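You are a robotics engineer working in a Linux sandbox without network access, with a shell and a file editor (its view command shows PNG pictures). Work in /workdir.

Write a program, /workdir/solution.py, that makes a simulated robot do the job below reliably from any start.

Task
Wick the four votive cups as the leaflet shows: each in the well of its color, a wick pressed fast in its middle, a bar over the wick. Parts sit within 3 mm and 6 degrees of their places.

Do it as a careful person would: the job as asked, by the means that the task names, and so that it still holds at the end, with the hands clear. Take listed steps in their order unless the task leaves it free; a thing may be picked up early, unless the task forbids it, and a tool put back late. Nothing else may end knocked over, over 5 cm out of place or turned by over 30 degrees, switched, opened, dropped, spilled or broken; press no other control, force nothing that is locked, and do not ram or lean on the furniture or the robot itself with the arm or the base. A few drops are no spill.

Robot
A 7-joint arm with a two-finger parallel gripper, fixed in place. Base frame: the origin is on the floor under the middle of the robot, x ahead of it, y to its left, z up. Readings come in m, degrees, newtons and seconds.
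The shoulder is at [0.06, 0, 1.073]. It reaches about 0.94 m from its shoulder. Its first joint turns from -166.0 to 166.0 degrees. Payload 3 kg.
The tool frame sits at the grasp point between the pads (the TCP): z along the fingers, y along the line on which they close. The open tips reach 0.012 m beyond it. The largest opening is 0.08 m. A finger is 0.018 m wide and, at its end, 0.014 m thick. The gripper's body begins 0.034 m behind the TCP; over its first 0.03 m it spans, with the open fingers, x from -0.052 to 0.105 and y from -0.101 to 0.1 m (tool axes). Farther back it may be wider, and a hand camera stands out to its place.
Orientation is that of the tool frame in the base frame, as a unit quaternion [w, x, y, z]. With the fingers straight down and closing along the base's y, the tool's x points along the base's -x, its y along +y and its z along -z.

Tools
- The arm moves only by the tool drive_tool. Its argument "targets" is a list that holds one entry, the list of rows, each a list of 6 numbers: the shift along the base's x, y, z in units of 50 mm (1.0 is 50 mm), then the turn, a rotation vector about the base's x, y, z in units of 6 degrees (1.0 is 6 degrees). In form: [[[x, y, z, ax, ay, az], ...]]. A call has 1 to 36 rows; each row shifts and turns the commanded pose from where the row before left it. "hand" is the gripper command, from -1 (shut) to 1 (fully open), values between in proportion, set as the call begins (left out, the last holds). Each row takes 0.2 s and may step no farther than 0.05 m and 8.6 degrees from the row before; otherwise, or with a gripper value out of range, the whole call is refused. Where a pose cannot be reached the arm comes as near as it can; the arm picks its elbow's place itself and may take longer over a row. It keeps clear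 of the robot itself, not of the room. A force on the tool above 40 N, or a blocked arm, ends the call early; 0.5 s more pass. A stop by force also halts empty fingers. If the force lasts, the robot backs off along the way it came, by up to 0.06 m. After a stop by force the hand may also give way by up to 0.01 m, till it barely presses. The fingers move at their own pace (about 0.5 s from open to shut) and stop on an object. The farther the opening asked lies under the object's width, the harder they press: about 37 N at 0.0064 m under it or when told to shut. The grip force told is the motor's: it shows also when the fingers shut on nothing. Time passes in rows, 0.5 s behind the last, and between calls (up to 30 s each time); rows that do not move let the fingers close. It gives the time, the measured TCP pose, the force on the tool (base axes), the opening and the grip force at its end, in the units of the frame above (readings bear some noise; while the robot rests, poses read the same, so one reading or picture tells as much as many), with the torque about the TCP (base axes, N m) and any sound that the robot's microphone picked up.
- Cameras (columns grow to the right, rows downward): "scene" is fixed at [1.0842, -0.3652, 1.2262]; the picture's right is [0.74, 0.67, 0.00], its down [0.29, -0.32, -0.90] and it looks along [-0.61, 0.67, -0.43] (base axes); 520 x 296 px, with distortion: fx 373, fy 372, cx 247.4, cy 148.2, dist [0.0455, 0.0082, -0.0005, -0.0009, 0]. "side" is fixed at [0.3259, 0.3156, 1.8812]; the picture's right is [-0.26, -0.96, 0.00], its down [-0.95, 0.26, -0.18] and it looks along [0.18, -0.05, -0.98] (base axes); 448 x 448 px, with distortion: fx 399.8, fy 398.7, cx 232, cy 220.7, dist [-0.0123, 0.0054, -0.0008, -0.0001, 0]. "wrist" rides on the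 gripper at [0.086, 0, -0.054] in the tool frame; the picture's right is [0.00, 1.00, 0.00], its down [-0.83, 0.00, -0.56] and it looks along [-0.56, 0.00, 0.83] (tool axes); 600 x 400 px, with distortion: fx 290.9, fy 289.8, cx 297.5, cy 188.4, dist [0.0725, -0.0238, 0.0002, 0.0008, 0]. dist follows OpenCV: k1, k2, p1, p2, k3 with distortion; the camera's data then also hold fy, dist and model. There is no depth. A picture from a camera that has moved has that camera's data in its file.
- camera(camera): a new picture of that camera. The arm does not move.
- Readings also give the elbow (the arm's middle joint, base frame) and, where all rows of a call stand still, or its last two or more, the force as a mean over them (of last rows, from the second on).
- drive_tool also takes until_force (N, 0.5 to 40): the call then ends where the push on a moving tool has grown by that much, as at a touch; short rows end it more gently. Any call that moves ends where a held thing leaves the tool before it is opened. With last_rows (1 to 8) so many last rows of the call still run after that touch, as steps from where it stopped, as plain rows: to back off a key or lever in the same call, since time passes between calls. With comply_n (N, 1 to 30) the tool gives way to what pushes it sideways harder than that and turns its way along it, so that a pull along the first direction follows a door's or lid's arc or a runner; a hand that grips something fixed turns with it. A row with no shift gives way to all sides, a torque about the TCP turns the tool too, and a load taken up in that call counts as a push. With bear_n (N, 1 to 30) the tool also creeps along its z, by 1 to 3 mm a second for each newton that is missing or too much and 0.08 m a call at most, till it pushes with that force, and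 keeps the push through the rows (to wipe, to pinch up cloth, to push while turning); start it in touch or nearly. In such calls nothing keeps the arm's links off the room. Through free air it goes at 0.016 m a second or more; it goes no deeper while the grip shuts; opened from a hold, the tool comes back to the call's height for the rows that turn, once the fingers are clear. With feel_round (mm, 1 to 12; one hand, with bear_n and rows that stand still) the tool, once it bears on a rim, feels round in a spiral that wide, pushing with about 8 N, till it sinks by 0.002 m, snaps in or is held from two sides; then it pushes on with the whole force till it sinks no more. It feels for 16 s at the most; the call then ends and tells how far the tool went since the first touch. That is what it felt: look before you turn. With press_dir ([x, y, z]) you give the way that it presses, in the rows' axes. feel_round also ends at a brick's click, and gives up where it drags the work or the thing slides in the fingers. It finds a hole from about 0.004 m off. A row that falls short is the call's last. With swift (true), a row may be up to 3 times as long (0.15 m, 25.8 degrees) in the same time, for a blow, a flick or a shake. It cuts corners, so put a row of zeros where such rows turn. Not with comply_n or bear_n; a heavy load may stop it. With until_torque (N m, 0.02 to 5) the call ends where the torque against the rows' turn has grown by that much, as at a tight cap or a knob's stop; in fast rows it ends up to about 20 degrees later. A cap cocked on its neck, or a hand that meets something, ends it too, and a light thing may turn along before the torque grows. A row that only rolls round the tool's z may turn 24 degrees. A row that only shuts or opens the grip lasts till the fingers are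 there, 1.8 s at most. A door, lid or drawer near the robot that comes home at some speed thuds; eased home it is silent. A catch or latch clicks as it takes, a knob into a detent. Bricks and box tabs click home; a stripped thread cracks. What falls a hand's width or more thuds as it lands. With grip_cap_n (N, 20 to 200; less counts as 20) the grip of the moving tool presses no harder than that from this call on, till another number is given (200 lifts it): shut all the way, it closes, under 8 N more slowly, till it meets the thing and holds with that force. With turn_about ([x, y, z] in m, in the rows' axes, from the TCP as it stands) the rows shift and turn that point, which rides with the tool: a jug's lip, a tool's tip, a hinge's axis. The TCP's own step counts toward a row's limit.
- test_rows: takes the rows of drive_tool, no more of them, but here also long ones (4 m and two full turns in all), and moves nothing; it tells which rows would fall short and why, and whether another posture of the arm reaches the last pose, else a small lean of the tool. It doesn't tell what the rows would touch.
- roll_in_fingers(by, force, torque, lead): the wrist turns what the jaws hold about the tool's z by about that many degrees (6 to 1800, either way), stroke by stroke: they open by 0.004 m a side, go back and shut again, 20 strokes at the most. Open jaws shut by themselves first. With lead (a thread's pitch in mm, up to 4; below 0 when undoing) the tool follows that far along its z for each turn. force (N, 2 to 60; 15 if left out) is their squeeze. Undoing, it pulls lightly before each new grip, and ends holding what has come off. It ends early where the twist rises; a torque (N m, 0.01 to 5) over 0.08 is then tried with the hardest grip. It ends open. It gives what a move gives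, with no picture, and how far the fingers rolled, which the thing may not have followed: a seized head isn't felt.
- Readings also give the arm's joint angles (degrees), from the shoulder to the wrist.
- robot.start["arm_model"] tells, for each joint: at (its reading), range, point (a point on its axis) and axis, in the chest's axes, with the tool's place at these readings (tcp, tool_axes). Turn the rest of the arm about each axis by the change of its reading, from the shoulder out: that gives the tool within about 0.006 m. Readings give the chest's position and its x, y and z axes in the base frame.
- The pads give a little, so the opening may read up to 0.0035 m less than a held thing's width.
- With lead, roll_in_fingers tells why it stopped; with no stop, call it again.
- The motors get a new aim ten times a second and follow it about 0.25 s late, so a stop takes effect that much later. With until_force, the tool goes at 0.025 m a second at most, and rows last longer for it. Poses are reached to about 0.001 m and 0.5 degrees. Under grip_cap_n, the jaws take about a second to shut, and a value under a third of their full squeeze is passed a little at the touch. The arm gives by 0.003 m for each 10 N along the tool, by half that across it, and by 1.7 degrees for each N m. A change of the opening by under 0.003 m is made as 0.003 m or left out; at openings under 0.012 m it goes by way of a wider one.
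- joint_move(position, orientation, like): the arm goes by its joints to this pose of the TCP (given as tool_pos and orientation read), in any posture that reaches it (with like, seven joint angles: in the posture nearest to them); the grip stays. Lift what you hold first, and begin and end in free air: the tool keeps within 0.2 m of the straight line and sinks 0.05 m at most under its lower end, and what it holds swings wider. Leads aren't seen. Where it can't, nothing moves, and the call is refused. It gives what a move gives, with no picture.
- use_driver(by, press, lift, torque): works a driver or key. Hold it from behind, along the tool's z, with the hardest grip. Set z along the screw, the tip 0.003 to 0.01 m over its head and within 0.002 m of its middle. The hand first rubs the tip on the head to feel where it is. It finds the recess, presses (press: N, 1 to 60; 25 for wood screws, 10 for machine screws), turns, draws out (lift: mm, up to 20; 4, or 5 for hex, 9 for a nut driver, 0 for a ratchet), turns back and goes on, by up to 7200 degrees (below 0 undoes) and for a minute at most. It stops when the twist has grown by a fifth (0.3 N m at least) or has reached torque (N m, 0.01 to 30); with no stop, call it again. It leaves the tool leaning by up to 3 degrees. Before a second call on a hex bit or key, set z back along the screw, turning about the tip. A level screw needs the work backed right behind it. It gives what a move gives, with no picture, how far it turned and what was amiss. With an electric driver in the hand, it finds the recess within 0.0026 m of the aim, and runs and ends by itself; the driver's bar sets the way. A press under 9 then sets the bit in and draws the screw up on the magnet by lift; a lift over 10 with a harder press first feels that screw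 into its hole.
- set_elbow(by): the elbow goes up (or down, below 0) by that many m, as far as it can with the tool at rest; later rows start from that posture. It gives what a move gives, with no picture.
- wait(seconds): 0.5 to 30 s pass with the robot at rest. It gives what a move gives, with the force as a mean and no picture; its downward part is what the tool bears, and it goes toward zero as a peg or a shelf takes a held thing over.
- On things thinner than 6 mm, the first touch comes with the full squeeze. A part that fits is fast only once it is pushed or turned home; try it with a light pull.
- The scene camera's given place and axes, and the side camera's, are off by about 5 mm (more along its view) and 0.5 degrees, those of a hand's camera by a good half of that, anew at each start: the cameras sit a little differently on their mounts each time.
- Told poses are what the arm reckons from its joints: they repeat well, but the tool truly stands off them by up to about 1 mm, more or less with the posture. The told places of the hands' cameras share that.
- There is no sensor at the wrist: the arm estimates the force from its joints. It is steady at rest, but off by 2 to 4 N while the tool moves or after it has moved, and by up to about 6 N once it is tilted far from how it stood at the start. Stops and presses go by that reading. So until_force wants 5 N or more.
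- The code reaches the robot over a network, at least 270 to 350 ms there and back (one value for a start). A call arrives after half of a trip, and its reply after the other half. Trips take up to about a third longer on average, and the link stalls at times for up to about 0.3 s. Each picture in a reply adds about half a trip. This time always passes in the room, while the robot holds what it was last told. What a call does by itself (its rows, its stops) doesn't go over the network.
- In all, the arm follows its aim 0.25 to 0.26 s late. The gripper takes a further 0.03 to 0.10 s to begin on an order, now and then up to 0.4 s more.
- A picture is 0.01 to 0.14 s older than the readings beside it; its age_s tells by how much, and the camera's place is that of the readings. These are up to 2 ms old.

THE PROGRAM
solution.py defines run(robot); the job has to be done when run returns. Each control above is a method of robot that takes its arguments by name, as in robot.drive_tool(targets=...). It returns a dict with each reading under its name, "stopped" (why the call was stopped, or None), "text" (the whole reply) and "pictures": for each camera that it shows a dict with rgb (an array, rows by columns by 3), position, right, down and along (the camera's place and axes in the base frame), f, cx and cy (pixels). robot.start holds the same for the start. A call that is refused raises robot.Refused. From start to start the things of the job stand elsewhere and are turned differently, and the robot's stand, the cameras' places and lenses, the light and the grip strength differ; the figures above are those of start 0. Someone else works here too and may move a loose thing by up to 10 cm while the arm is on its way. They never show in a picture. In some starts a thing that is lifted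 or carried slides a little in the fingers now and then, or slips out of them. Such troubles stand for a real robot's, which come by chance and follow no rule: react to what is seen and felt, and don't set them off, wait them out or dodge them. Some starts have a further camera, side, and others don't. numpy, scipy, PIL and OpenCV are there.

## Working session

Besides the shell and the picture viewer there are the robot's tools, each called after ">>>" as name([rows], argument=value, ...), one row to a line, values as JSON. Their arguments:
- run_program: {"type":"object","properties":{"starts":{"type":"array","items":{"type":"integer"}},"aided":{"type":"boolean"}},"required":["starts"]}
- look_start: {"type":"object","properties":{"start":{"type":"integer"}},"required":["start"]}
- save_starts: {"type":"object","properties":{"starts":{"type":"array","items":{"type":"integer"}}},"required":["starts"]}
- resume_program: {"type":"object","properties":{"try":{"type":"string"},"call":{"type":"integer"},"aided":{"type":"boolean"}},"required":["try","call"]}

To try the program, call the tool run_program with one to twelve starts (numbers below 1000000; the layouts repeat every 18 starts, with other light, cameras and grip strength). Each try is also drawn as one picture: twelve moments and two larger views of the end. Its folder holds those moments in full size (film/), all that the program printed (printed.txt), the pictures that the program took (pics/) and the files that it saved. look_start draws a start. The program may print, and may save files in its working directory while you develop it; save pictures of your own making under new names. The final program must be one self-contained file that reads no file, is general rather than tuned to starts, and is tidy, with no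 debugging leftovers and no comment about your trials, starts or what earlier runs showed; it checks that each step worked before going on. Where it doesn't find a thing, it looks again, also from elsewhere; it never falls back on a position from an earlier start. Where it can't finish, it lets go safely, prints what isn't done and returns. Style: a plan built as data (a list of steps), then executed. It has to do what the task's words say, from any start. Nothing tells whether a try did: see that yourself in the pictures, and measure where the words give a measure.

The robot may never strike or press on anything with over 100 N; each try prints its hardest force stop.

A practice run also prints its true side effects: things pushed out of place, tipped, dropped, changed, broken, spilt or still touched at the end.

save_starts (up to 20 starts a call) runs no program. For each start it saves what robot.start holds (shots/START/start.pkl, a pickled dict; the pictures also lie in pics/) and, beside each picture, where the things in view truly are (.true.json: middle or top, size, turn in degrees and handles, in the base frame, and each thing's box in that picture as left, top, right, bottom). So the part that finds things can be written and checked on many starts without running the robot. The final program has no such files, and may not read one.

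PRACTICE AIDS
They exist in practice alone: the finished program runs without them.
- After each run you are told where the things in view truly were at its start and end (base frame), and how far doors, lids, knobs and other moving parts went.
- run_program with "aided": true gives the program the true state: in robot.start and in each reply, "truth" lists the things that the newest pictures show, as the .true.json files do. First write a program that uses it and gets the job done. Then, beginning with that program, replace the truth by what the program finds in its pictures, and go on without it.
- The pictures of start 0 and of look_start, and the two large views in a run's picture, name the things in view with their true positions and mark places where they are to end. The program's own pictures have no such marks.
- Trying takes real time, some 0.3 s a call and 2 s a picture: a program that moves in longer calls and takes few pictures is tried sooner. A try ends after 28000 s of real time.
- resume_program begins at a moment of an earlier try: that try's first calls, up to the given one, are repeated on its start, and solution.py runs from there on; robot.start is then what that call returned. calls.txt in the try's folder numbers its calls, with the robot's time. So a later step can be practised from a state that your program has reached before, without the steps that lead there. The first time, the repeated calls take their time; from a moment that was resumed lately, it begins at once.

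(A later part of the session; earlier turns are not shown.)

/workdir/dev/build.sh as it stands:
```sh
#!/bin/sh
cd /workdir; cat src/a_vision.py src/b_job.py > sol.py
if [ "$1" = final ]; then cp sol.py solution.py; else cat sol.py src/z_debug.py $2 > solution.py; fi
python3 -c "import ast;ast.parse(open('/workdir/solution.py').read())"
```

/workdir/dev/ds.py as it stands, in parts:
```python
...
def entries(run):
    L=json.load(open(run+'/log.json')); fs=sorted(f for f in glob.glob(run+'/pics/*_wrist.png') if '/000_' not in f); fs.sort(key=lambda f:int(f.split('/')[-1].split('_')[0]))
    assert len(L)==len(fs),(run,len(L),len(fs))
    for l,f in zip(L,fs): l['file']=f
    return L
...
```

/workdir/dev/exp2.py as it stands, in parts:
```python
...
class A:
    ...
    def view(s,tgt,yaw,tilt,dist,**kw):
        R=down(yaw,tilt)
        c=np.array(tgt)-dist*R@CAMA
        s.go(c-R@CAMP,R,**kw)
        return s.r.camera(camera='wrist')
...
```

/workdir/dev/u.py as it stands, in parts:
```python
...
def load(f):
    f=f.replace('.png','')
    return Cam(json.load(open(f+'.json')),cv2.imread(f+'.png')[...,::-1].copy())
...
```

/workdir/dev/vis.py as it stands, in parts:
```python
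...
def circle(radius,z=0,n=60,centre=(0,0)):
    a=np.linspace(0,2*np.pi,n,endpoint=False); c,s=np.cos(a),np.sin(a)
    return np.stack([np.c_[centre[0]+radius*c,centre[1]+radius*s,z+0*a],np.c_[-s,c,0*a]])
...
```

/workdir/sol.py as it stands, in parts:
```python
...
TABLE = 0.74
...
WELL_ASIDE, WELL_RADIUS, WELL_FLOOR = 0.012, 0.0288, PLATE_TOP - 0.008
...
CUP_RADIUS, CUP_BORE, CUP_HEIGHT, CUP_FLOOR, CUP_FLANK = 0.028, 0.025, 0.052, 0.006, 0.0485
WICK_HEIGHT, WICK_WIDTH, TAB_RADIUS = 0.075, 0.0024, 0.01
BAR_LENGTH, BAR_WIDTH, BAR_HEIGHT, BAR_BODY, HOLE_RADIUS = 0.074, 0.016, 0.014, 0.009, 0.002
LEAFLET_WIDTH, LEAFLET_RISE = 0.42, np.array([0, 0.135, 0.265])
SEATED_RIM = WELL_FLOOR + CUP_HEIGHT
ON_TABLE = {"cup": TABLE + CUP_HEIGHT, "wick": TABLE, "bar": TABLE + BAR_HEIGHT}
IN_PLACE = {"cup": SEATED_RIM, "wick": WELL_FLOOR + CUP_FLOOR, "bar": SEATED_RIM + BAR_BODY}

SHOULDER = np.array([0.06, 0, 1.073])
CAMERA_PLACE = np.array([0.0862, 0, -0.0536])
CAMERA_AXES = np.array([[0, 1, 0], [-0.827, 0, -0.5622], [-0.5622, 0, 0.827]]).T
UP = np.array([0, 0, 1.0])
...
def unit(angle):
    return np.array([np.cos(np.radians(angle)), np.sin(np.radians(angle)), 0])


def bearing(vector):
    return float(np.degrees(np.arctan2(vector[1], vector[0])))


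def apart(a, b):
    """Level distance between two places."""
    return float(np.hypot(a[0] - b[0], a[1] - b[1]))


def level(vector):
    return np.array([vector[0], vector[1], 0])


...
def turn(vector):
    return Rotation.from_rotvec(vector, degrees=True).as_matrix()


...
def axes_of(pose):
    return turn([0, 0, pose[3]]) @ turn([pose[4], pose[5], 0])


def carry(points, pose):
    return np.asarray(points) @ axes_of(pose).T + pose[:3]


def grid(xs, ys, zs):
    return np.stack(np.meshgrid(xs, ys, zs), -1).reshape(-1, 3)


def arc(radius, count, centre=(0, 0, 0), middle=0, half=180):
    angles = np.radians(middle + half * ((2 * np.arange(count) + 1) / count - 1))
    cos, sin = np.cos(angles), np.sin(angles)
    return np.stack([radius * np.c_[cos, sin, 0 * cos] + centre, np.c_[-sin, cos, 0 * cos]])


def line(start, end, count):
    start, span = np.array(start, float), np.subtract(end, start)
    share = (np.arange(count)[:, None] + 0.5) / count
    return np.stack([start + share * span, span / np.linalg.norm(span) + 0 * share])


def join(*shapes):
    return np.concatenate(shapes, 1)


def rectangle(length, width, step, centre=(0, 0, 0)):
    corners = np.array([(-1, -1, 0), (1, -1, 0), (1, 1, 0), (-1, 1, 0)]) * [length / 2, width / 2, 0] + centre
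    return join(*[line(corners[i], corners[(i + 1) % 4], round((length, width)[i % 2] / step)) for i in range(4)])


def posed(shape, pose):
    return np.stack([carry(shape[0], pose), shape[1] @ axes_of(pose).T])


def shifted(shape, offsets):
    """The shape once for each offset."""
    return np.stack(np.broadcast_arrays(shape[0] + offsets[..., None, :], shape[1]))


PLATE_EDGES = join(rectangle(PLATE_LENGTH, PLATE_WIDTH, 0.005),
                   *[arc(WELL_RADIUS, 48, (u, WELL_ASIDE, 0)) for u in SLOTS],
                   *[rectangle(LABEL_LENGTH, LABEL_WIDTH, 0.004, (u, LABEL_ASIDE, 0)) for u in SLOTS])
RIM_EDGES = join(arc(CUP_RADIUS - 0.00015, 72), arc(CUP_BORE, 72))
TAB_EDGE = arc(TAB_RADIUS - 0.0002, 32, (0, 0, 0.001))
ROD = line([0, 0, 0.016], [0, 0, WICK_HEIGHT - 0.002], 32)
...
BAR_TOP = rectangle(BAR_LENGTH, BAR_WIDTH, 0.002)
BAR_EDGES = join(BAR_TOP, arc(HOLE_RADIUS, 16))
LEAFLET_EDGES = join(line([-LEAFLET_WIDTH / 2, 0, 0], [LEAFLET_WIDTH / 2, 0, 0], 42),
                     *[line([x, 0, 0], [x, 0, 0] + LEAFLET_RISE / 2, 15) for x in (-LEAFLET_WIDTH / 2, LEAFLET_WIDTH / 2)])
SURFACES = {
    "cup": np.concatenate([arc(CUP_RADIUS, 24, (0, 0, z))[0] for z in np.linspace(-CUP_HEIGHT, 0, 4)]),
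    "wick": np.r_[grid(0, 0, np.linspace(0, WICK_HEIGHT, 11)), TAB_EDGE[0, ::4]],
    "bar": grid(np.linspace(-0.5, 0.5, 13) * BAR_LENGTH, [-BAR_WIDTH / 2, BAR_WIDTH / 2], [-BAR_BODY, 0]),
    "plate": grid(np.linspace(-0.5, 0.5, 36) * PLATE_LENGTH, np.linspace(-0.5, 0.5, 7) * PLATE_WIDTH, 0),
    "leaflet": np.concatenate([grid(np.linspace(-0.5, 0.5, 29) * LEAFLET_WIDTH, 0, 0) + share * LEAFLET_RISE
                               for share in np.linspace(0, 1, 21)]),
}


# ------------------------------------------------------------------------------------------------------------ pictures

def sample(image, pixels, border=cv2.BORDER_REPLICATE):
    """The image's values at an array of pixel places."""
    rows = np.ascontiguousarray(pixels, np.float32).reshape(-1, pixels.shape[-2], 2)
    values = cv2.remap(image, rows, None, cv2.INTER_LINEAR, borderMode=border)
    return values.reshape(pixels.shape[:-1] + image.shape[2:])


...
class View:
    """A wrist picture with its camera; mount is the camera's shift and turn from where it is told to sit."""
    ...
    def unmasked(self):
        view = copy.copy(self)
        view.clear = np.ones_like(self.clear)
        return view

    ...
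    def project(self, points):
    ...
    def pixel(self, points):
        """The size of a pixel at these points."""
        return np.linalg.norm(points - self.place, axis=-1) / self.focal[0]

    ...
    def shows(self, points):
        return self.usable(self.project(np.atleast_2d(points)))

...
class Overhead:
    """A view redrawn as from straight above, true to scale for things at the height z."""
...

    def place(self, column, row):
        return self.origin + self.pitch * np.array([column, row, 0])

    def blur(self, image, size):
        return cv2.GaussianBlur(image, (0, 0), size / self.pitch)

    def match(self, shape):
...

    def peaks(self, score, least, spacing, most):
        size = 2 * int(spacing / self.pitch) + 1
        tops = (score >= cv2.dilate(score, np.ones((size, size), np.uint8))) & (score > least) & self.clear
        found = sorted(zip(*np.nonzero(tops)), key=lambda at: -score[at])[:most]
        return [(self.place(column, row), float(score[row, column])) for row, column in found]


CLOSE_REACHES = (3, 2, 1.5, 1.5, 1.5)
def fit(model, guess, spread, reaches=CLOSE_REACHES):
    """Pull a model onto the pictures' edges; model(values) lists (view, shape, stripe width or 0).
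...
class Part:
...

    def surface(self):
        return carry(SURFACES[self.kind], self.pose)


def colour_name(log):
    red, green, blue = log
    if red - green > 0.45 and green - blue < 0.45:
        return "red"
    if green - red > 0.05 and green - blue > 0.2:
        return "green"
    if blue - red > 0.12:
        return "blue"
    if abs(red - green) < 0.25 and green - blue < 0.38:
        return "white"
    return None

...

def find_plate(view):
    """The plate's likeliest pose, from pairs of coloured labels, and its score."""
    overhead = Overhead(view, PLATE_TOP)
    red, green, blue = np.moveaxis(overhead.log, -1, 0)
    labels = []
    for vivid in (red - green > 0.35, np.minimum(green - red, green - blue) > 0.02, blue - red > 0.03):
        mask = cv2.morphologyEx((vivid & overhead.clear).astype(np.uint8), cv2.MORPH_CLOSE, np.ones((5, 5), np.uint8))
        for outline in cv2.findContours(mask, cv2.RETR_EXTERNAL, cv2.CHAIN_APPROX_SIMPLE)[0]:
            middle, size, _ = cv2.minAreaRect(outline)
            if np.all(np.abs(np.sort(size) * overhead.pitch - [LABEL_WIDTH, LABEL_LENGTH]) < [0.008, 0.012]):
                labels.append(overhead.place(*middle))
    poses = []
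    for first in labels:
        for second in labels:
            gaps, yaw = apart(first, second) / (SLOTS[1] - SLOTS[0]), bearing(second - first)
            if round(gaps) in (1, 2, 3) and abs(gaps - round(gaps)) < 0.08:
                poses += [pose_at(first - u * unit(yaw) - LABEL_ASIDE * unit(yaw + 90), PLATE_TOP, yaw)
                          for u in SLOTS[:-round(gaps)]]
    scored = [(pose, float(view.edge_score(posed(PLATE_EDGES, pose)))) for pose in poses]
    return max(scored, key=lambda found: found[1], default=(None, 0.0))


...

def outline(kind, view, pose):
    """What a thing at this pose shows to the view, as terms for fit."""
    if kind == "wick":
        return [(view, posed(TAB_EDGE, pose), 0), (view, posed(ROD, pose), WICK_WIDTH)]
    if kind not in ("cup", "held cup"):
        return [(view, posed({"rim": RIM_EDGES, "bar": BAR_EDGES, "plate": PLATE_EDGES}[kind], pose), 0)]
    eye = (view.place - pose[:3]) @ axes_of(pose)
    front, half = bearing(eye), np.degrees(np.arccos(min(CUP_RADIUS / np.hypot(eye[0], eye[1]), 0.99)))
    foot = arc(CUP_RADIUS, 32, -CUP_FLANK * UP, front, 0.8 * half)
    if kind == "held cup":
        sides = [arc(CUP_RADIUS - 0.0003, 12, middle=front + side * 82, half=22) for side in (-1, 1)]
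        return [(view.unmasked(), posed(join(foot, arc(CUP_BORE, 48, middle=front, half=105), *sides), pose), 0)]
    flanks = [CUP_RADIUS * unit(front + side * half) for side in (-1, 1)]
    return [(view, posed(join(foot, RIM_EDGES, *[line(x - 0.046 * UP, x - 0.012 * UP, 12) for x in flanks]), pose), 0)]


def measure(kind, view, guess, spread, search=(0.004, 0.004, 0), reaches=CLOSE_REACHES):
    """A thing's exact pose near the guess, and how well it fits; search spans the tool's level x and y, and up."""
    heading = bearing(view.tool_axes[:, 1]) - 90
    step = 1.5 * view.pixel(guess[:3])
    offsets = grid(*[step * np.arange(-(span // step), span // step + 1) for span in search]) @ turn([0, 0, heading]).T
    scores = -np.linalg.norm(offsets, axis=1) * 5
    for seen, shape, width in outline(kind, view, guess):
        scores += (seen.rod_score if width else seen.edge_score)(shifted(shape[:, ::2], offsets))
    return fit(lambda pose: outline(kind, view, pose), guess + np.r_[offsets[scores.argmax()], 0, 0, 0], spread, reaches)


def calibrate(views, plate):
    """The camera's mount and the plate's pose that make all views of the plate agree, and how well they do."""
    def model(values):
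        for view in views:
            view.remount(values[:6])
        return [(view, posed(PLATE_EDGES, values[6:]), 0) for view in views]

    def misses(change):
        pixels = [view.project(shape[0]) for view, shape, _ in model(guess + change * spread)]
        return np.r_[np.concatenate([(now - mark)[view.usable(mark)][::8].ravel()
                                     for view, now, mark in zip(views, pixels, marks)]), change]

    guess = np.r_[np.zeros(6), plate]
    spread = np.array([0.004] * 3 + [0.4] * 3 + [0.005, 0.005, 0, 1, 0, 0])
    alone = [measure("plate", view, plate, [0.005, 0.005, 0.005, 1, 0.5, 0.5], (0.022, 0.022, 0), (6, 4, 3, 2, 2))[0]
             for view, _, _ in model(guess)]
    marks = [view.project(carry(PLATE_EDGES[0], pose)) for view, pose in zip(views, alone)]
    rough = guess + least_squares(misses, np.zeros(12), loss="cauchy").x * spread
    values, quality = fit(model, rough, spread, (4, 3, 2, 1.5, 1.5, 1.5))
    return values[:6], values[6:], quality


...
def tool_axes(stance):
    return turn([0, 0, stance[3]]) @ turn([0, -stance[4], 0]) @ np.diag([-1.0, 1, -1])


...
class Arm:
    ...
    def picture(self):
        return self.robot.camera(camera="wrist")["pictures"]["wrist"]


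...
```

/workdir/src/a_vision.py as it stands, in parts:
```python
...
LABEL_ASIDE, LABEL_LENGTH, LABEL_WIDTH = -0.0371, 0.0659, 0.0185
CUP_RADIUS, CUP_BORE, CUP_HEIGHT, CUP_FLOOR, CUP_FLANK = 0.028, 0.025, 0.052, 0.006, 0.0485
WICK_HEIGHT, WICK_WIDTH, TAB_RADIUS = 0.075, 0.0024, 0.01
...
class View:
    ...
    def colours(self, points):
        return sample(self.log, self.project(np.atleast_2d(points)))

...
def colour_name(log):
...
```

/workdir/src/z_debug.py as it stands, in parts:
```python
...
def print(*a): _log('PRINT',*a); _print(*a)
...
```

View /tmp/a.png

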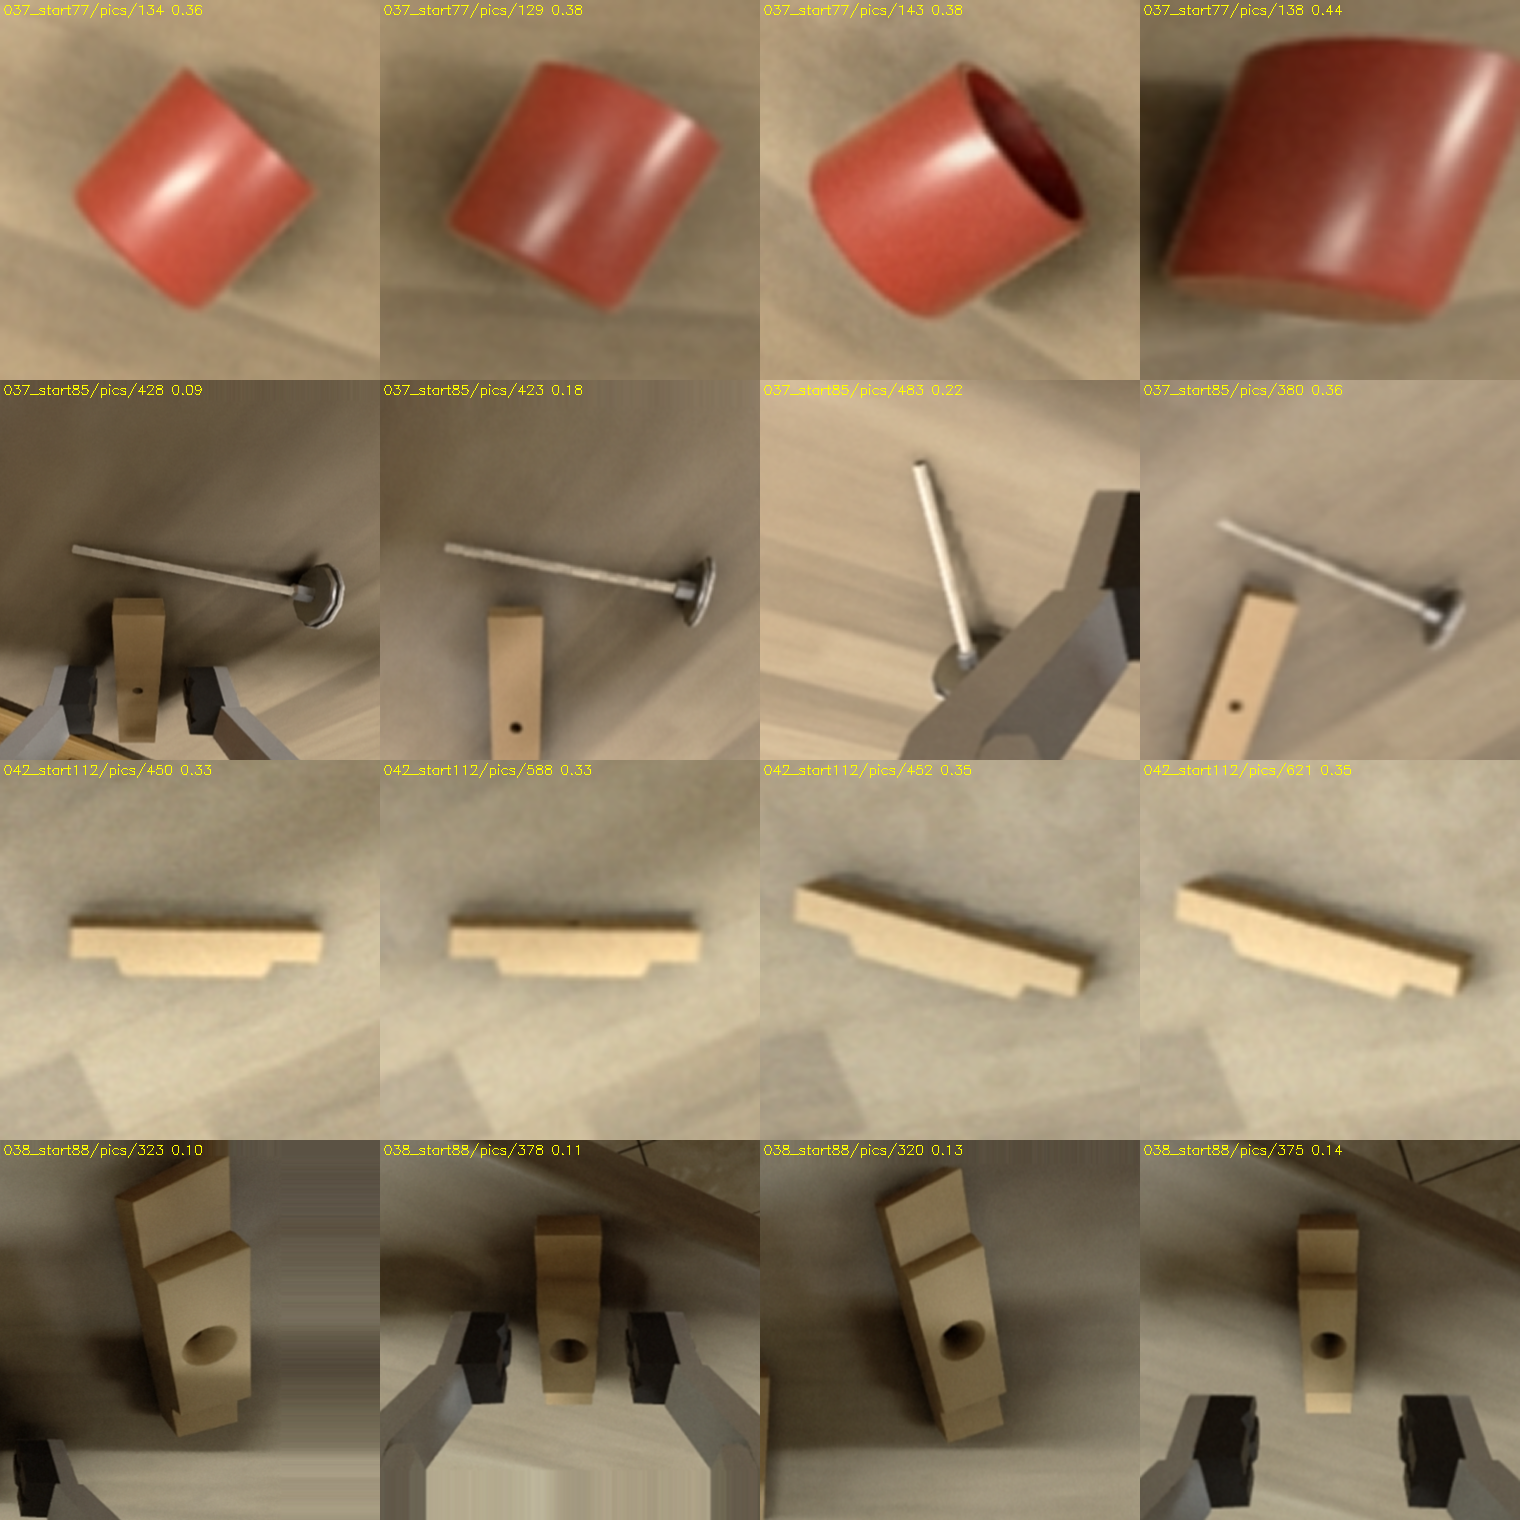

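```bash
cd /workdir && cp src/a_vision.py dev/a_vision_v3.py && cp src/b_job.py dev/b_job_v3.py && python3 - <<'E'
s=open('src/a_vision.py').read()
def rep(a,b,n=1):
    global s
    assert s.count(a)==n,(a,s.count(a)); s=s.replace(a,b)
rep('''BAR_LENGTH, BAR_WIDTH, BAR_HEIGHT, BAR_BODY, HOLE_RADIUS = 0.074, 0.016, 0.014, 0.009, 0.002
''','''BAR_LENGTH, BAR_WIDTH, BAR_HEIGHT, BAR_BODY, HOLE_RADIUS = 0.074, 0.016, 0.014, 0.009, 0.002
PLUG_ROOT, PLUG_END, FUNNEL_RADIUS = 0.046, 0.043, 0.005
''')
rep('''IN_PLACE = {"cup": SEATED_RIM, "wick": WELL_FLOOR + CUP_FLOOR, "bar": SEATED_RIM + BAR_BODY}
''','''IN_PLACE = {"cup": SEATED_RIM, "wick": WELL_FLOOR + CUP_FLOOR, "bar": SEATED_RIM + BAR_BODY}
MIDDLE = {"cup": -CUP_HEIGHT / 2, "wick": WICK_HEIGHT / 2, "bar": -BAR_HEIGHT / 2}
RESTING_LEANS = {"cup": (0, 90), "wick": (0, 97), "bar": (0, 90, 180)}
''')
rep('''def rectangle(length, width, step, centre=(0, 0, 0)):
    corners = np.array([(-1, -1, 0), (1, -1, 0), (1, 1, 0), (-1, 1, 0)]) * [length / 2, width / 2, 0] + centre
    return join(*[line(corners[i], corners[(i + 1) % 4], round((length, width)[i % 2] / step)) for i in range(4)])
''','''def polygon(corners, step):
    return join(*[line(a, b, round(np.linalg.norm(b - a) / step)) for a, b in zip(corners, np.roll(corners, -1, 0))])


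def rectangle(length, width, step, centre=(0, 0, 0)):
    corners = np.array([(-1, -1, 0), (1, -1, 0), (1, 1, 0), (-1, 1, 0)])
    return polygon(corners * [length / 2, width / 2, 0] + centre, step)
''')
rep('''BAR_EDGES = join(BAR_TOP, arc(HOLE_RADIUS, 16))
''','''BAR_PROFILE = np.array([(BAR_LENGTH / 2, BAR_WIDTH / 2, 0), (BAR_LENGTH / 2, BAR_WIDTH / 2, -BAR_BODY),
                        (PLUG_ROOT / 2, BAR_WIDTH / 2, -BAR_BODY), (PLUG_END / 2, BAR_WIDTH / 2, -BAR_HEIGHT)])
BAR_FACES = [join(BAR_TOP, arc(HOLE_RADIUS, 16)),
             polygon(np.r_[BAR_PROFILE, BAR_PROFILE[::-1] * [-1, 1, 1]], 0.002),
             join(rectangle(PLUG_END, BAR_WIDTH, 0.002, -BAR_HEIGHT * UP), arc(FUNNEL_RADIUS, 24, -BAR_HEIGHT * UP),
                  *[rectangle((BAR_LENGTH - PLUG_ROOT) / 2, BAR_WIDTH, 0.002, (x, 0, -BAR_BODY))
                    for x in np.array([-1, 1]) * (BAR_LENGTH + PLUG_ROOT) / 4])]
''')
rep('''    "bar": grid(np.linspace(-0.5, 0.5, 13) * BAR_LENGTH, [-BAR_WIDTH / 2, BAR_WIDTH / 2], [-BAR_BODY, 0]),
''','''    "bar": np.r_[grid(np.linspace(-0.5, 0.5, 13) * BAR_LENGTH, [-BAR_WIDTH / 2, BAR_WIDTH / 2], [-BAR_BODY, 0]),
                 grid([-PLUG_END / 2, PLUG_END / 2], [-BAR_WIDTH / 2, BAR_WIDTH / 2], -BAR_HEIGHT)],
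''')
rep('''                               for share in np.linspace(0, 1, 21)]),
}
''','''                               for share in np.linspace(0, 1, 21)]),
}


def resting(kind, place, floor, yaw, lean):
    """The pose of a part that touches a level floor, with its middle over the place."""
    pose = np.array([0, 0, 0, yaw, lean, 0.0])
    pose[:3] = level(place - carry(MIDDLE[kind] * UP, pose)) + (floor - carry(SURFACES[kind], pose)[:, 2].min()) * UP
    return pose
''')
rep('''    def peaks(self, score, least, spacing, most):
''','''    def strips(self, tint, length, width):
        """For every place, how clearly a strip of this size outdoes both its sides in the tint, and its yaw."""
        image = self.blur(self.log @ np.float32(tint), max(width / 8, 0.3 * self.pitch))
        pixels = np.stack(np.meshgrid(*map(np.arange, image.shape[::-1])), -1)
        half, yaws, scores = int(length / 2 / self.pitch), np.arange(0, 180, 6), []
        for yaw in yaws:
            aside = (0.8 * width / self.pitch + 1) * unit(yaw + 90)[:2]
            rise = image - np.maximum(sample(image, pixels + aside), sample(image, pixels - aside))
            columns, rows = np.round(np.outer(unit(yaw)[:2], np.arange(-half, half + 1))).astype(int) + half
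            kernel = np.zeros((2 * half + 1, 2 * half + 1), np.float32)
            np.add.at(kernel, (rows, columns), 1 / len(rows))
            scores.append(cv2.filter2D(rise / (np.abs(rise) + 0.1) * self.clear, -1, kernel))
        return np.max(scores, 0), yaws[np.argmax(scores, 0)]

    def peaks(self, score, least, spacing, most):
''')
rep('''    def place(self, column, row):
        return self.origin + self.pitch * np.array([column, row, 0])
''','''    def place(self, column, row):
        return self.origin + self.pitch * np.array([column, row, 0])

    def index(self, place):
        return tuple(np.round((place - self.origin)[1::-1] / self.pitch).astype(int))
''')
rep('''    def surface(self):
        return carry(SURFACES[self.kind], self.pose)
''','''    def surface(self):
        return carry(SURFACES[self.kind], self.pose)

    @property
    def middle(self):
        return carry(MIDDLE[self.kind] * UP, self.pose)

    @property
    def floor(self):
        return float(self.surface()[:, 2].min())

    @property
    def lean(self):
        return min(RESTING_LEANS[self.kind], key=lambda lean: abs(lean - self.pose[4]))
''')
old=s[s.index('def outline(kind'):s.index('def calibrate(')]
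rep(old,'''def outline(kind, view, pose):
    """What a thing at this pose shows to the view, as terms for fit."""
    if kind == "wick":
        return [(view, posed(TAB_EDGE, pose), 0), (view, posed(ROD, pose), WICK_WIDTH)]
    if kind == "bar":
        return [(view, posed(BAR_FACES[round(pose[4] / 90)], pose), 0)]
    if kind in ("rim", "plate"):
        return [(view, posed(RIM_EDGES if kind == "rim" else PLATE_EDGES, pose), 0)]
    eye = (view.place - pose[:3]) @ axes_of(pose)
    front, half = bearing(eye), np.degrees(np.arccos(min(CUP_RADIUS / np.hypot(eye[0], eye[1]), 0.99)))
    foot = arc(CUP_RADIUS, 32, -CUP_FLANK * UP, front, 0.8 * half)
    if kind == "held cup":
        sides = [arc(CUP_RADIUS - 0.0003, 12, middle=front + side * 82, half=22) for side in (-1, 1)]
        return [(view.unmasked(), posed(join(foot, arc(CUP_BORE, 48, middle=front, half=105), *sides), pose), 0)]
    flanks = [CUP_RADIUS * unit(front + side * half) for side in (-1, 1)]
    rim = RIM_EDGES if eye[2] > 0 else arc(CUP_RADIUS, RIM_EDGES.shape[1], middle=front, half=half)
    return [(view, posed(join(foot, rim, *[line(x - 0.046 * UP, x - 0.012 * UP, 12) for x in flanks]), pose), 0)]


def measure(kind, view, guesses, spread, search=(0.004, 0.004, 0), reaches=CLOSE_REACHES):
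    """A thing's exact pose near one of the guesses, and how well it fits; search spans the tool's level x, y and up."""
    heading, found = bearing(view.tool_axes[:, 1]) - 90, []
    for guess in np.atleast_2d(guesses):
        step = 1.5 * view.pixel(guess[:3])
        offsets = grid(*[step * np.arange(-(span // step), span // step + 1) for span in search]) @ turn([0, 0, heading]).T
        scores = -np.linalg.norm(offsets, axis=1) * 5
        for seen, shape, width in outline(kind, view, guess):
            scores += (seen.rod_score if width else seen.edge_score)(shifted(shape[:, ::2], offsets))
        found.append((scores.max(), guess + np.r_[offsets[scores.argmax()], 0, 0, 0]))
    likeliest = sorted(found, key=lambda pair: -pair[0])[:4]
    return max((fit(lambda pose: outline(kind, view, pose), guess, spread, reaches) for _, guess in likeliest),
               key=lambda pair: pair[1])


''')
rep('''def find_plate(view):''','''STRIPS = {"cup": (0.045, 2 * CUP_RADIUS), "wick": (WICK_HEIGHT - 0.005, WICK_WIDTH), "bar": (BAR_LENGTH, BAR_HEIGHT)}
TINTS = {"wick": (0, 0, 1), "bar": (2, 0, -1), "white": (-1, 0, 1.3), "green": (-1, 1, 0), "blue": (-1, 0, 1),
         "red": (1, -1, 0)}
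FALLEN = [0.003, 0.003, 0.0005, 4, 0.3, 0]


def find_dropped(view, kind, colour, floor):
    """Parts that have come to rest on this floor, any way up; they show as strips of their own tint."""
    overhead = Overhead(view, floor + {"cup": CUP_RADIUS, "wick": 0.005, "bar": 0.012}[kind])
    scores, yaws = overhead.strips(TINTS[colour or kind], *STRIPS[kind])
    parts = []
    for place, _ in overhead.peaks(scores, 0.25, 0.02, 6):
        twists = np.arange(0, 360, 10) if kind == "cup" else np.array([-3, 3, 177, 183])
        guesses = [resting(kind, place, floor, yaw, lean) for lean in RESTING_LEANS[kind]
                   for yaw in yaws[overhead.index(place)] + (twists if lean or kind == "bar" else twists[:1])]
        parts.append(Part(kind, *measure(kind, view, guesses, FALLEN, (0.008, 0.008, 0)), colour))
    return parts


def find_plate(view):''')
open('src/a_vision.py','w').write(s)
E
sh dev/build.sh
cat > dev/t18.py <<'E'
import json,sys,time,numpy as np,cv2
sys.path[:0]=['.','dev']; import ds
from sol import *
np.set_printoptions(precision=3,suppress=True)
ims=[]
for r,kind,col in (('runs/037_start77','cup','red'),('runs/037_start85','wick',None),('runs/042_start112','bar',None),('runs/038_start88','bar',None)):
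    L=ds.entries(r); mount=np.array(json.load(open(r+'/mount.json'))); k=0
    for l in L:
        t=next((t for t in l['truth'] or [] if kind in t['name'] and t['tilt']>45 and t['centre'][2]<0.79),None)
        if not t: continue
        v=View(ds.picture(l['file']),mount,l['opening']); c=np.array(t['centre'])
        if not v.shows(c)[0]: continue
        k+=1
        if k>8: break
        t0=time.time(); P=find_dropped(v,kind,col,TABLE)
        print(l['file'][5:],'%.2f %.1fs'%(np.linalg.norm(c-v.place),time.time()-t0),[('*%.1f'%(1000*apart(p.middle,c)) if apart(p.middle,c)<0.02 else '',round(p.score,2),p.lean,int(p.pose[3])%360) for p in P])
        p=min(P,key=lambda p:apart(p.middle,c),default=None)
        im=cv2.imread(l['file']); pc=v.project(c); h=int(0.055/v.pixel(c)); im=cv2.resize(cv2.getRectSubPix(im,(2*h,2*h),tuple(map(float,pc))),(220,220),interpolation=cv2.INTER_CUBIC)
        for _,sh,_ in outline(kind,v,p.pose) if p else []:
            for q in (v.project(sh[0])-pc)*110/h+109.5: cv2.circle(im,tuple(int(x) for x in q.round()),0,(255,0,0),-1)
        ims.append(im)
    while len(ims)%8: ims.append(ims[0]*0)
cv2.imwrite('/tmp/a.png',np.vstack([np.hstack(ims[i:i+8]) for i in range(0,len(ims),8)]))
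E
python3 dev/t18.py
```

```text
037_start77/pics/129_wrist.png 0.38 1.6s [('*0.6', 0.74, 90, 337), ('', 0.3, 90, 153), ('', 0.59, 90, 284), ('', 0.52, 90, 189), ('', 0.79, 90, 228), ('', 0.59, 90, 318)]
037_start77/pics/134_wrist.png 0.36 1.7s [('', 0.31, 90, 0), ('*1.8', 0.72, 90, 67), ('', 0.33, 90, 124), ('', 0.36, 90, 153), ('', 0.55, 90, 61), ('', 0.55, 90, 195)]
037_start77/pics/138_wrist.png 0.44 1.6s [('*9.7', 0.54, 90, 346), ('', 0.41, 90, 170), ('', 0.51, 90, 192), ('', 0.39, 90, 164), ('', 0.4, 90, 193), ('', 0.62, 90, 44)]
037_start77/pics/143_wrist.png 0.38 2.0s [('*2.1', 0.68, 90, 337), ('', 0.33, 90, 155), ('', 0.25, 90, 1), ('', 0.28, 90, 248), ('', 0.75, 90, 180), ('', 0.76, 90, 180)]
037_start85/pics/308_wrist.png 0.36 1.2s [('*10.5', 0.5, 0, 68), ('', 0.35, 97, 230), ('', 0.52, 97, 237), ('', 0.78, 97, 54), ('', 0.42, 97, 44), ('', 0.44, 0, 3)]
037_start85/pics/310_wrist.png 0.36 1.3s [('*12.9', 0.38, 0, 68), ('', 0.41, 0, 45), ('', 0.38, 97, 39), ('', 0.34, 97, 224), ('', 0.4, 97, 224), ('', 0.46, 0, 51)]
037_start85/pics/314_wrist.png 0.43 1.5s [('*7.5', 0.37, 97, 249), ('', 0.64, 0, 39), ('', 0.64, 97, 314), ('', 0.5, 97, 286), ('', 0.65, 97, 212), ('', 0.74, 97, 39)]
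037_start85/pics/319_wrist.png 0.51 1.5s [('*2.3', 0.38, 0, 69), ('', 0.42, 0, 86), ('', 0.47, 0, 44), ('', 0.52, 97, 268), ('', 0.56, 0, 45), ('', 0.41, 97, 282)]
037_start85/pics/321_wrist.png 0.42 1.3s [('*6.5', 0.34, 0, 69), ('', 0.34, 0, 44), ('', 0.69, 0, 122), ('', 0.38, 0, 38), ('', 0.76, 97, 277)]
037_start85/pics/323_wrist.png 0.51 1.3s [('*15.8', 0.34, 0, 68), ('', 0.51, 97, 92), ('', 0.31, 97, 85), ('', 0.36, 0, 45), ('', 0.32, 97, 38), ('', 0.34, 97, 128)]
037_start85/pics/367_wrist.png 0.51 1.4s [('*11.5', 0.43, 97, 255), ('', 0.44, 97, 44), ('', 0.47, 0, 86), ('', 0.47, 97, 267), ('', 0.53, 0, 45)]
037_start85/pics/369_wrist.png 0.43 1.3s [('*10.8', 0.34, 0, 69), ('', 0.61, 0, 128), ('', 0.65, 0, 39), ('', 0.53, 97, 104), ('', 0.58, 97, 209), ('', 0.75, 97, 38)]
042_start112/pics/394_wrist.png 0.47 1.4s [('', 0.66, 0, 180), ('', 0.98, 0, 127), ('*1.0', 0.97, 90, 332), ('', 0.99, 0, 25), ('', 0.59, 90, 0), ('', 0.59, 90, 0)]
042_start112/pics/396_wrist.png 0.38 1.2s [('', 0.51, 0, 272), ('', 0.51, 90, 90), ('', 0.51, 90, 273), ('', 0.59, 90, 274), ('', 0.74, 90, 49), ('', 0.98, 0, 307)]
042_start112/pics/398_wrist.png 0.53 1.4s [('', 0.78, 90, 179), ('', 0.73, 90, 180), ('', 0.76, 90, 180), ('', 0.55, 0, 160), ('', 0.98, 0, 307), ('*0.8', 0.98, 90, 332)]
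042_start112/pics/405_wrist.png 0.33 1.1s [('', 0.64, 0, 180), ('', 0.99, 0, 25), ('*1.2', 0.98, 90, 333), ('', 0.44, 90, 291), ('', 0.58, 90, 337), ('', 0.61, 0, 252)]
042_start112/pics/407_wrist.png 0.44 1.3s [('', 0.99, 0, 307), ('', 0.7, 0, 180), ('*1.0', 0.97, 90, 333), ('', 0.36, 0, 94), ('', 0.5, 90, 112), ('', 0.61, 90, 129)]
042_start112/pics/409_wrist.png 0.35 1.3s [('', 0.66, 0, 180), ('', 0.99, 0, 205), ('', 0.59, 90, 221), ('*1.5', 0.98, 90, 332), ('', 0.52, 90, 1), ('', 0.56, 180, 148)]
042_start112/pics/411_wrist.png 0.50 1.1s [('', 0.55, 90, 90), ('*0.8', 0.98, 90, 332), ('', 0.62, 0, 0), ('', 0.99, 0, 25), ('', 0.71, 90, 0), ('', 0.5, 90, 0)]
042_start112/pics/424_wrist.png 0.36 1.3s [('', 0.98, 0, 127), ('', 0.38, 90, 3), ('', 0.39, 0, 350)]
038_start88/pics/316_wrist.png 0.40 1.5s [('', 0.63, 0, 340), ('', 0.99, 0, 269), ('*1.3', 0.86, 180, 115), ('', 0.99, 0, 198), ('', 0.7, 90, 131), ('', 0.47, 90, 179)]
038_start88/pics/318_wrist.png 0.18 1.3s [('', 0.99, 0, 89), ('*0.4', 0.76, 180, 116), ('', 0.64, 0, 18), ('', 0.26, 0, 2), ('', 0.31, 90, 182), ('', 0.35, 90, 0)]
038_start88/pics/320_wrist.png 0.13 1.4s [('', 0.94, 0, 89), ('*0.2', 0.74, 180, 116), ('', 0.24, 0, 75), ('', 0.18, 90, 326)]
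038_start88/pics/323_wrist.png 0.10 1.9s [('*0.2', 0.65, 180, 296), ('', 0.45, 0, 70), ('', 0.31, 0, 116), ('', 0.32, 90, 285)]
038_start88/pics/347_wrist.png 0.24 1.2s [('', 0.79, 0, 0), ('', 0.99, 0, 198), ('*1.0', 0.79, 180, 115), ('', 0.6, 90, 67), ('', 0.33, 90, 194), ('', 0.27, 0, 177)]
038_start88/pics/373_wrist.png 0.19 1.4s [('*4.2', 0.91, 0, 296), ('', 0.49, 90, 178), ('', 0.42, 90, 171), ('', 0.33, 90, 357), ('', 0.38, 90, 201), ('', 0.46, 0, 2)]
038_start88/pics/375_wrist.png 0.14 1.6s [('*0.5', 0.74, 180, 116), ('', 0.33, 0, 183), ('', 0.3, 90, 2), ('', 0.43, 90, 181), ('', 0.31, 0, 345)]
038_start88/pics/378_wrist.png 0.11 1.8s [('*12.0', 0.32, 180, 273), ('', 0.28, 180, 3), ('', 0.22, 90, 188), ('', 0.13, 180, 343)]
```

View /tmp/a.png

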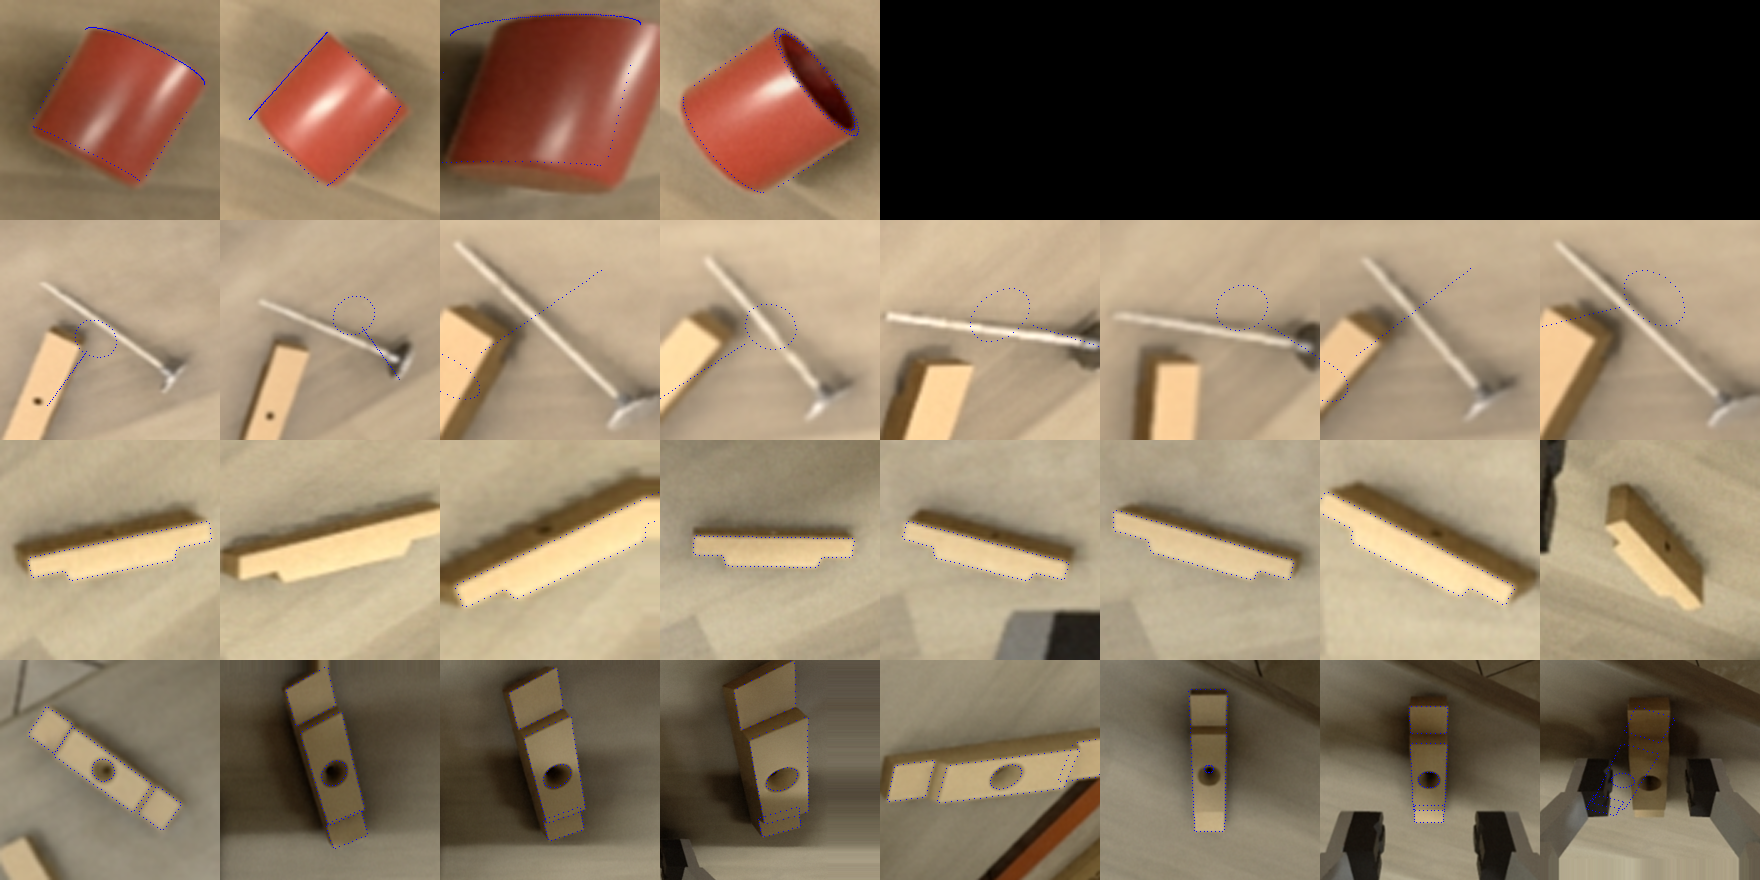

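```bash
cd /workdir && python3 - <<'E'
s=open('src/a_vision.py').read()
def rep(a,b,n=1):
    global s
    assert s.count(a)==n,(a,s.count(a)); s=s.replace(a,b)
rep('''CUP_RADIUS, CUP_BORE, CUP_HEIGHT, CUP_FLOOR, CUP_FLANK = 0.028, 0.025, 0.052, 0.006, 0.0485''',
'''CUP_RADIUS, CUP_BORE, CUP_BASE, CUP_HEIGHT, CUP_FLOOR, CUP_FLANK = 0.028, 0.025, 0.026, 0.052, 0.006, 0.0485''')
rep('''             join(rectangle(PLUG_END, BAR_WIDTH, 0.002, -BAR_HEIGHT * UP), arc(FUNNEL_RADIUS, 24, -BAR_HEIGHT * UP),
                  *[rectangle((BAR_LENGTH - PLUG_ROOT) / 2, BAR_WIDTH, 0.002, (x, 0, -BAR_BODY))
                    for x in np.array([-1, 1]) * (BAR_LENGTH + PLUG_ROOT) / 4])]
''','''             join(rectangle(PLUG_END, BAR_WIDTH, 0.002, -BAR_HEIGHT * UP), arc(FUNNEL_RADIUS, 32, -BAR_HEIGHT * UP),
                  shifted(BAR_TOP[:, np.abs(BAR_TOP[0, :, 0]) > PLUG_ROOT / 2 + 0.003], -BAR_BODY * UP))]
''')
rep('''    flanks = [CUP_RADIUS * unit(front + side * half) for side in (-1, 1)]
    rim = RIM_EDGES if eye[2] > 0 else arc(CUP_RADIUS, RIM_EDGES.shape[1], middle=front, half=half)
    return [(view, posed(join(foot, rim, *[line(x - 0.046 * UP, x - 0.012 * UP, 12) for x in flanks]), pose), 0)]
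''','''    flanks = [CUP_RADIUS * unit(front + side * half) for side in (-1, 1)]
    if pose[4] < 45:
        return [(view, posed(join(foot, RIM_EDGES, *[line(x - 0.046 * UP, x - 0.012 * UP, 12) for x in flanks]), pose), 0)]
    base = -CUP_HEIGHT * UP
    near_end = RIM_EDGES[:, ::3] if eye[2] > MIDDLE["cup"] else arc(CUP_BASE, 48, base)
    return [(view, posed(join(near_end, arc(CUP_RADIUS, 24, middle=front, half=half), arc(CUP_BASE, 24, base, front, half),
                              *[line(x - 0.046 * UP, x, 24) for x in flanks]), pose), 0)]
''')
rep('''    for place, _ in overhead.peaks(scores, 0.25, 0.02, 6):
        twists = np.arange(0, 360, 10) if kind == "cup" else np.array([-3, 3, 177, 183])
        guesses = [resting(kind, place, floor, yaw, lean) for lean in RESTING_LEANS[kind]
                   for yaw in yaws[overhead.index(place)] + (twists if lean or kind == "bar" else twists[:1])]
        parts.append(Part(kind, *measure(kind, view, guesses, FALLEN, (0.008, 0.008, 0)), colour))
    return parts
''','''    for place, _ in overhead.peaks(scores, 0.25, 0.02, 8):
        if colour == (colour and colour_name(np.median(view.colours(arc(0.015, 24, place)[0]), 0))):
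            guesses = [resting(kind, place, floor, yaws[overhead.index(place)] + twist, lean)
                       for lean in RESTING_LEANS[kind] for twist in STRIP_TWISTS[kind]]
            parts.append(Part(kind, *measure(kind, view, guesses, FALLEN, (0.009, 0.009, 0)), colour))
    return [part for part in parts if view.shows(part.surface()).mean() > 0.7]
''')
rep('''TINTS = {''','''STRIP_TWISTS = {"cup": range(0, 360, 12), "wick": (88, 92, 268, 272), "bar": (-2, 2, 178, 182)}
TINTS = {''')
open('src/a_vision.py','w').write(s)
E
sh dev/build.sh; python3 dev/t18.py
```

```text
037_start77/pics/129_wrist.png 0.38 1.4s [('*0.8', 0.73, 90, 337), ('', 0.28, 90, 77)]
037_start77/pics/134_wrist.png 0.36 1.4s [('', 0.43, 90, 179), ('*2.0', 0.85, 90, 336)]
037_start77/pics/138_wrist.png 0.44 1.2s [('*1.3', 0.81, 90, 157)]
037_start77/pics/143_wrist.png 0.38 1.5s [('*2.1', 0.8, 90, 338), ('', 0.33, 90, 187)]
037_start85/pics/308_wrist.png 0.36 1.4s [('*2.6', 0.84, 97, 346), ('', 0.59, 97, 316), ('', 0.55, 97, 147), ('', 0.52, 97, 143), ('', 0.79, 97, 278), ('', 0.52, 97, 140)]
037_start85/pics/310_wrist.png 0.36 1.4s [('*1.0', 0.88, 97, 345), ('', 0.61, 97, 130), ('', 0.53, 97, 127), ('', 0.78, 97, 276)]
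037_start85/pics/314_wrist.png 0.43 1.5s [('*0.9', 0.91, 97, 346), ('', 0.64, 97, 134), ('', 0.56, 97, 221), ('', 0.52, 97, 195), ('', 0.55, 97, 124), ('', 0.48, 97, 127), ('', 0.55, 97, 125)]
037_start85/pics/319_wrist.png 0.51 1.5s [('*1.1', 0.81, 97, 340), ('', 0.85, 97, 181), ('', 0.84, 97, 138), ('', 0.61, 97, 174), ('', 0.57, 97, 141), ('', 0.52, 97, 192)]
037_start85/pics/321_wrist.png 0.42 1.3s [('*2.5', 0.69, 97, 345), ('', 0.54, 97, 315), ('', 0.67, 97, 35), ('', 0.66, 97, 126)]
037_start85/pics/323_wrist.png 0.51 1.5s [('*0.8', 0.8, 97, 345), ('', 0.87, 97, 1), ('', 0.61, 97, 131), ('', 0.68, 97, 356)]
037_start85/pics/367_wrist.png 0.51 1.6s [('*1.1', 0.79, 97, 340), ('', 0.86, 97, 137), ('', 0.85, 97, 181), ('', 0.67, 97, 172), ('', 0.57, 97, 141)]
037_start85/pics/369_wrist.png 0.43 1.3s [('*0.9', 0.87, 97, 346), ('', 0.61, 97, 220), ('', 0.62, 0, 129), ('', 0.64, 97, 196), ('', 0.5, 97, 303), ('', 0.52, 97, 122), ('', 0.57, 97, 126)]
042_start112/pics/394_wrist.png 0.47 1.5s [('', 0.66, 0, 0), ('', 0.98, 0, 307), ('*1.0', 0.97, 90, 332), ('', 0.99, 0, 205), ('', 0.61, 90, 0), ('', 0.61, 90, 0), ('', 0.59, 90, 0), ('', 0.6, 90, 0)]
042_start112/pics/396_wrist.png 0.38 1.2s [('', 0.57, 90, 91), ('', 0.55, 0, 88), ('', 0.56, 90, 275), ('', 0.58, 90, 274), ('', 0.71, 90, 229), ('', 0.97, 0, 127), ('*1.2', 0.98, 90, 332), ('', 0.99, 0, 205)]
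042_start112/pics/398_wrist.png 0.53 1.5s [('', 0.78, 90, 179), ('', 0.76, 90, 0), ('', 0.75, 90, 179), ('', 0.57, 0, 343), ('', 0.98, 0, 307), ('*0.8', 0.98, 90, 332), ('', 0.59, 90, 0), ('', 0.49, 90, 358)]
042_start112/pics/405_wrist.png 0.33 1.3s [('', 0.61, 0, 0), ('', 0.99, 0, 205), ('*1.2', 0.98, 90, 333), ('', 0.42, 0, 109), ('', 0.57, 90, 336), ('', 0.62, 0, 72), ('', 0.55, 90, 87), ('', 0.34, 90, 340)]
042_start112/pics/407_wrist.png 0.44 1.3s [('', 0.99, 0, 307), ('', 0.7, 0, 180), ('*1.0', 0.97, 90, 332), ('', 0.36, 0, 94), ('', 0.56, 180, 291), ('', 0.58, 90, 310), ('', 0.48, 90, 1), ('', 0.6, 90, 179)]
042_start112/pics/409_wrist.png 0.35 1.3s [('', 0.67, 0, 0), ('', 0.99, 0, 205), ('', 0.53, 90, 38), ('*1.5', 0.98, 90, 332), ('', 0.52, 90, 0), ('', 0.55, 0, 147), ('', 0.36, 90, 159), ('', 0.6, 90, 135)]
042_start112/pics/411_wrist.png 0.50 1.1s [('', 0.55, 90, 90), ('*0.8', 0.98, 90, 332), ('', 0.61, 0, 180), ('', 0.99, 0, 25), ('', 0.71, 90, 0), ('', 0.48, 90, 1), ('', 0.55, 90, 247), ('', 0.52, 0, 181)]
042_start112/pics/424_wrist.png 0.36 1.2s [('', 0.98, 0, 307), ('', 0.5, 90, 359)]
038_start88/pics/316_wrist.png 0.40 1.4s [('', 0.63, 0, 340), ('', 0.99, 0, 269), ('*1.4', 0.91, 180, 116), ('', 0.99, 0, 18), ('', 0.69, 90, 131), ('', 0.48, 90, 179), ('', 0.69, 90, 179), ('', 0.72, 90, 108)]
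038_start88/pics/318_wrist.png 0.18 1.4s [('', 0.99, 0, 89), ('*0.4', 0.79, 180, 116), ('', 0.67, 0, 18), ('', 0.32, 90, 182)]
038_start88/pics/320_wrist.png 0.13 1.4s [('', 0.94, 0, 89), ('*0.2', 0.72, 180, 116), ('', 0.21, 180, 256), ('', 0.21, 90, 331)]
038_start88/pics/323_wrist.png 0.10 1.9s [('*0.2', 0.62, 180, 296), ('', 0.46, 0, 70), ('', 0.27, 0, 122), ('', 0.32, 90, 285)]
038_start88/pics/347_wrist.png 0.24 1.5s [('', 0.67, 90, 0), ('', 0.99, 0, 198), ('*1.0', 0.82, 180, 295), ('', 0.62, 90, 67), ('', 0.36, 90, 193), ('', 0.3, 0, 359), ('', 0.26, 0, 359), ('', 0.35, 90, 180)]
038_start88/pics/373_wrist.png 0.19 1.5s [('*4.2', 0.91, 0, 296), ('', 0.53, 90, 178), ('', 0.39, 90, 170), ('', 0.44, 0, 179), ('', 0.43, 90, 1)]
038_start88/pics/375_wrist.png 0.14 1.6s [('*0.5', 0.79, 180, 116), ('', 0.46, 0, 180), ('', 0.27, 90, 2), ('', 0.5, 90, 181), ('', 0.33, 90, 339)]
038_start88/pics/378_wrist.png 0.11 2.0s [('', 0.34, 90, 178), ('', 0.25, 90, 189), ('', 0.14, 90, 340)]
```

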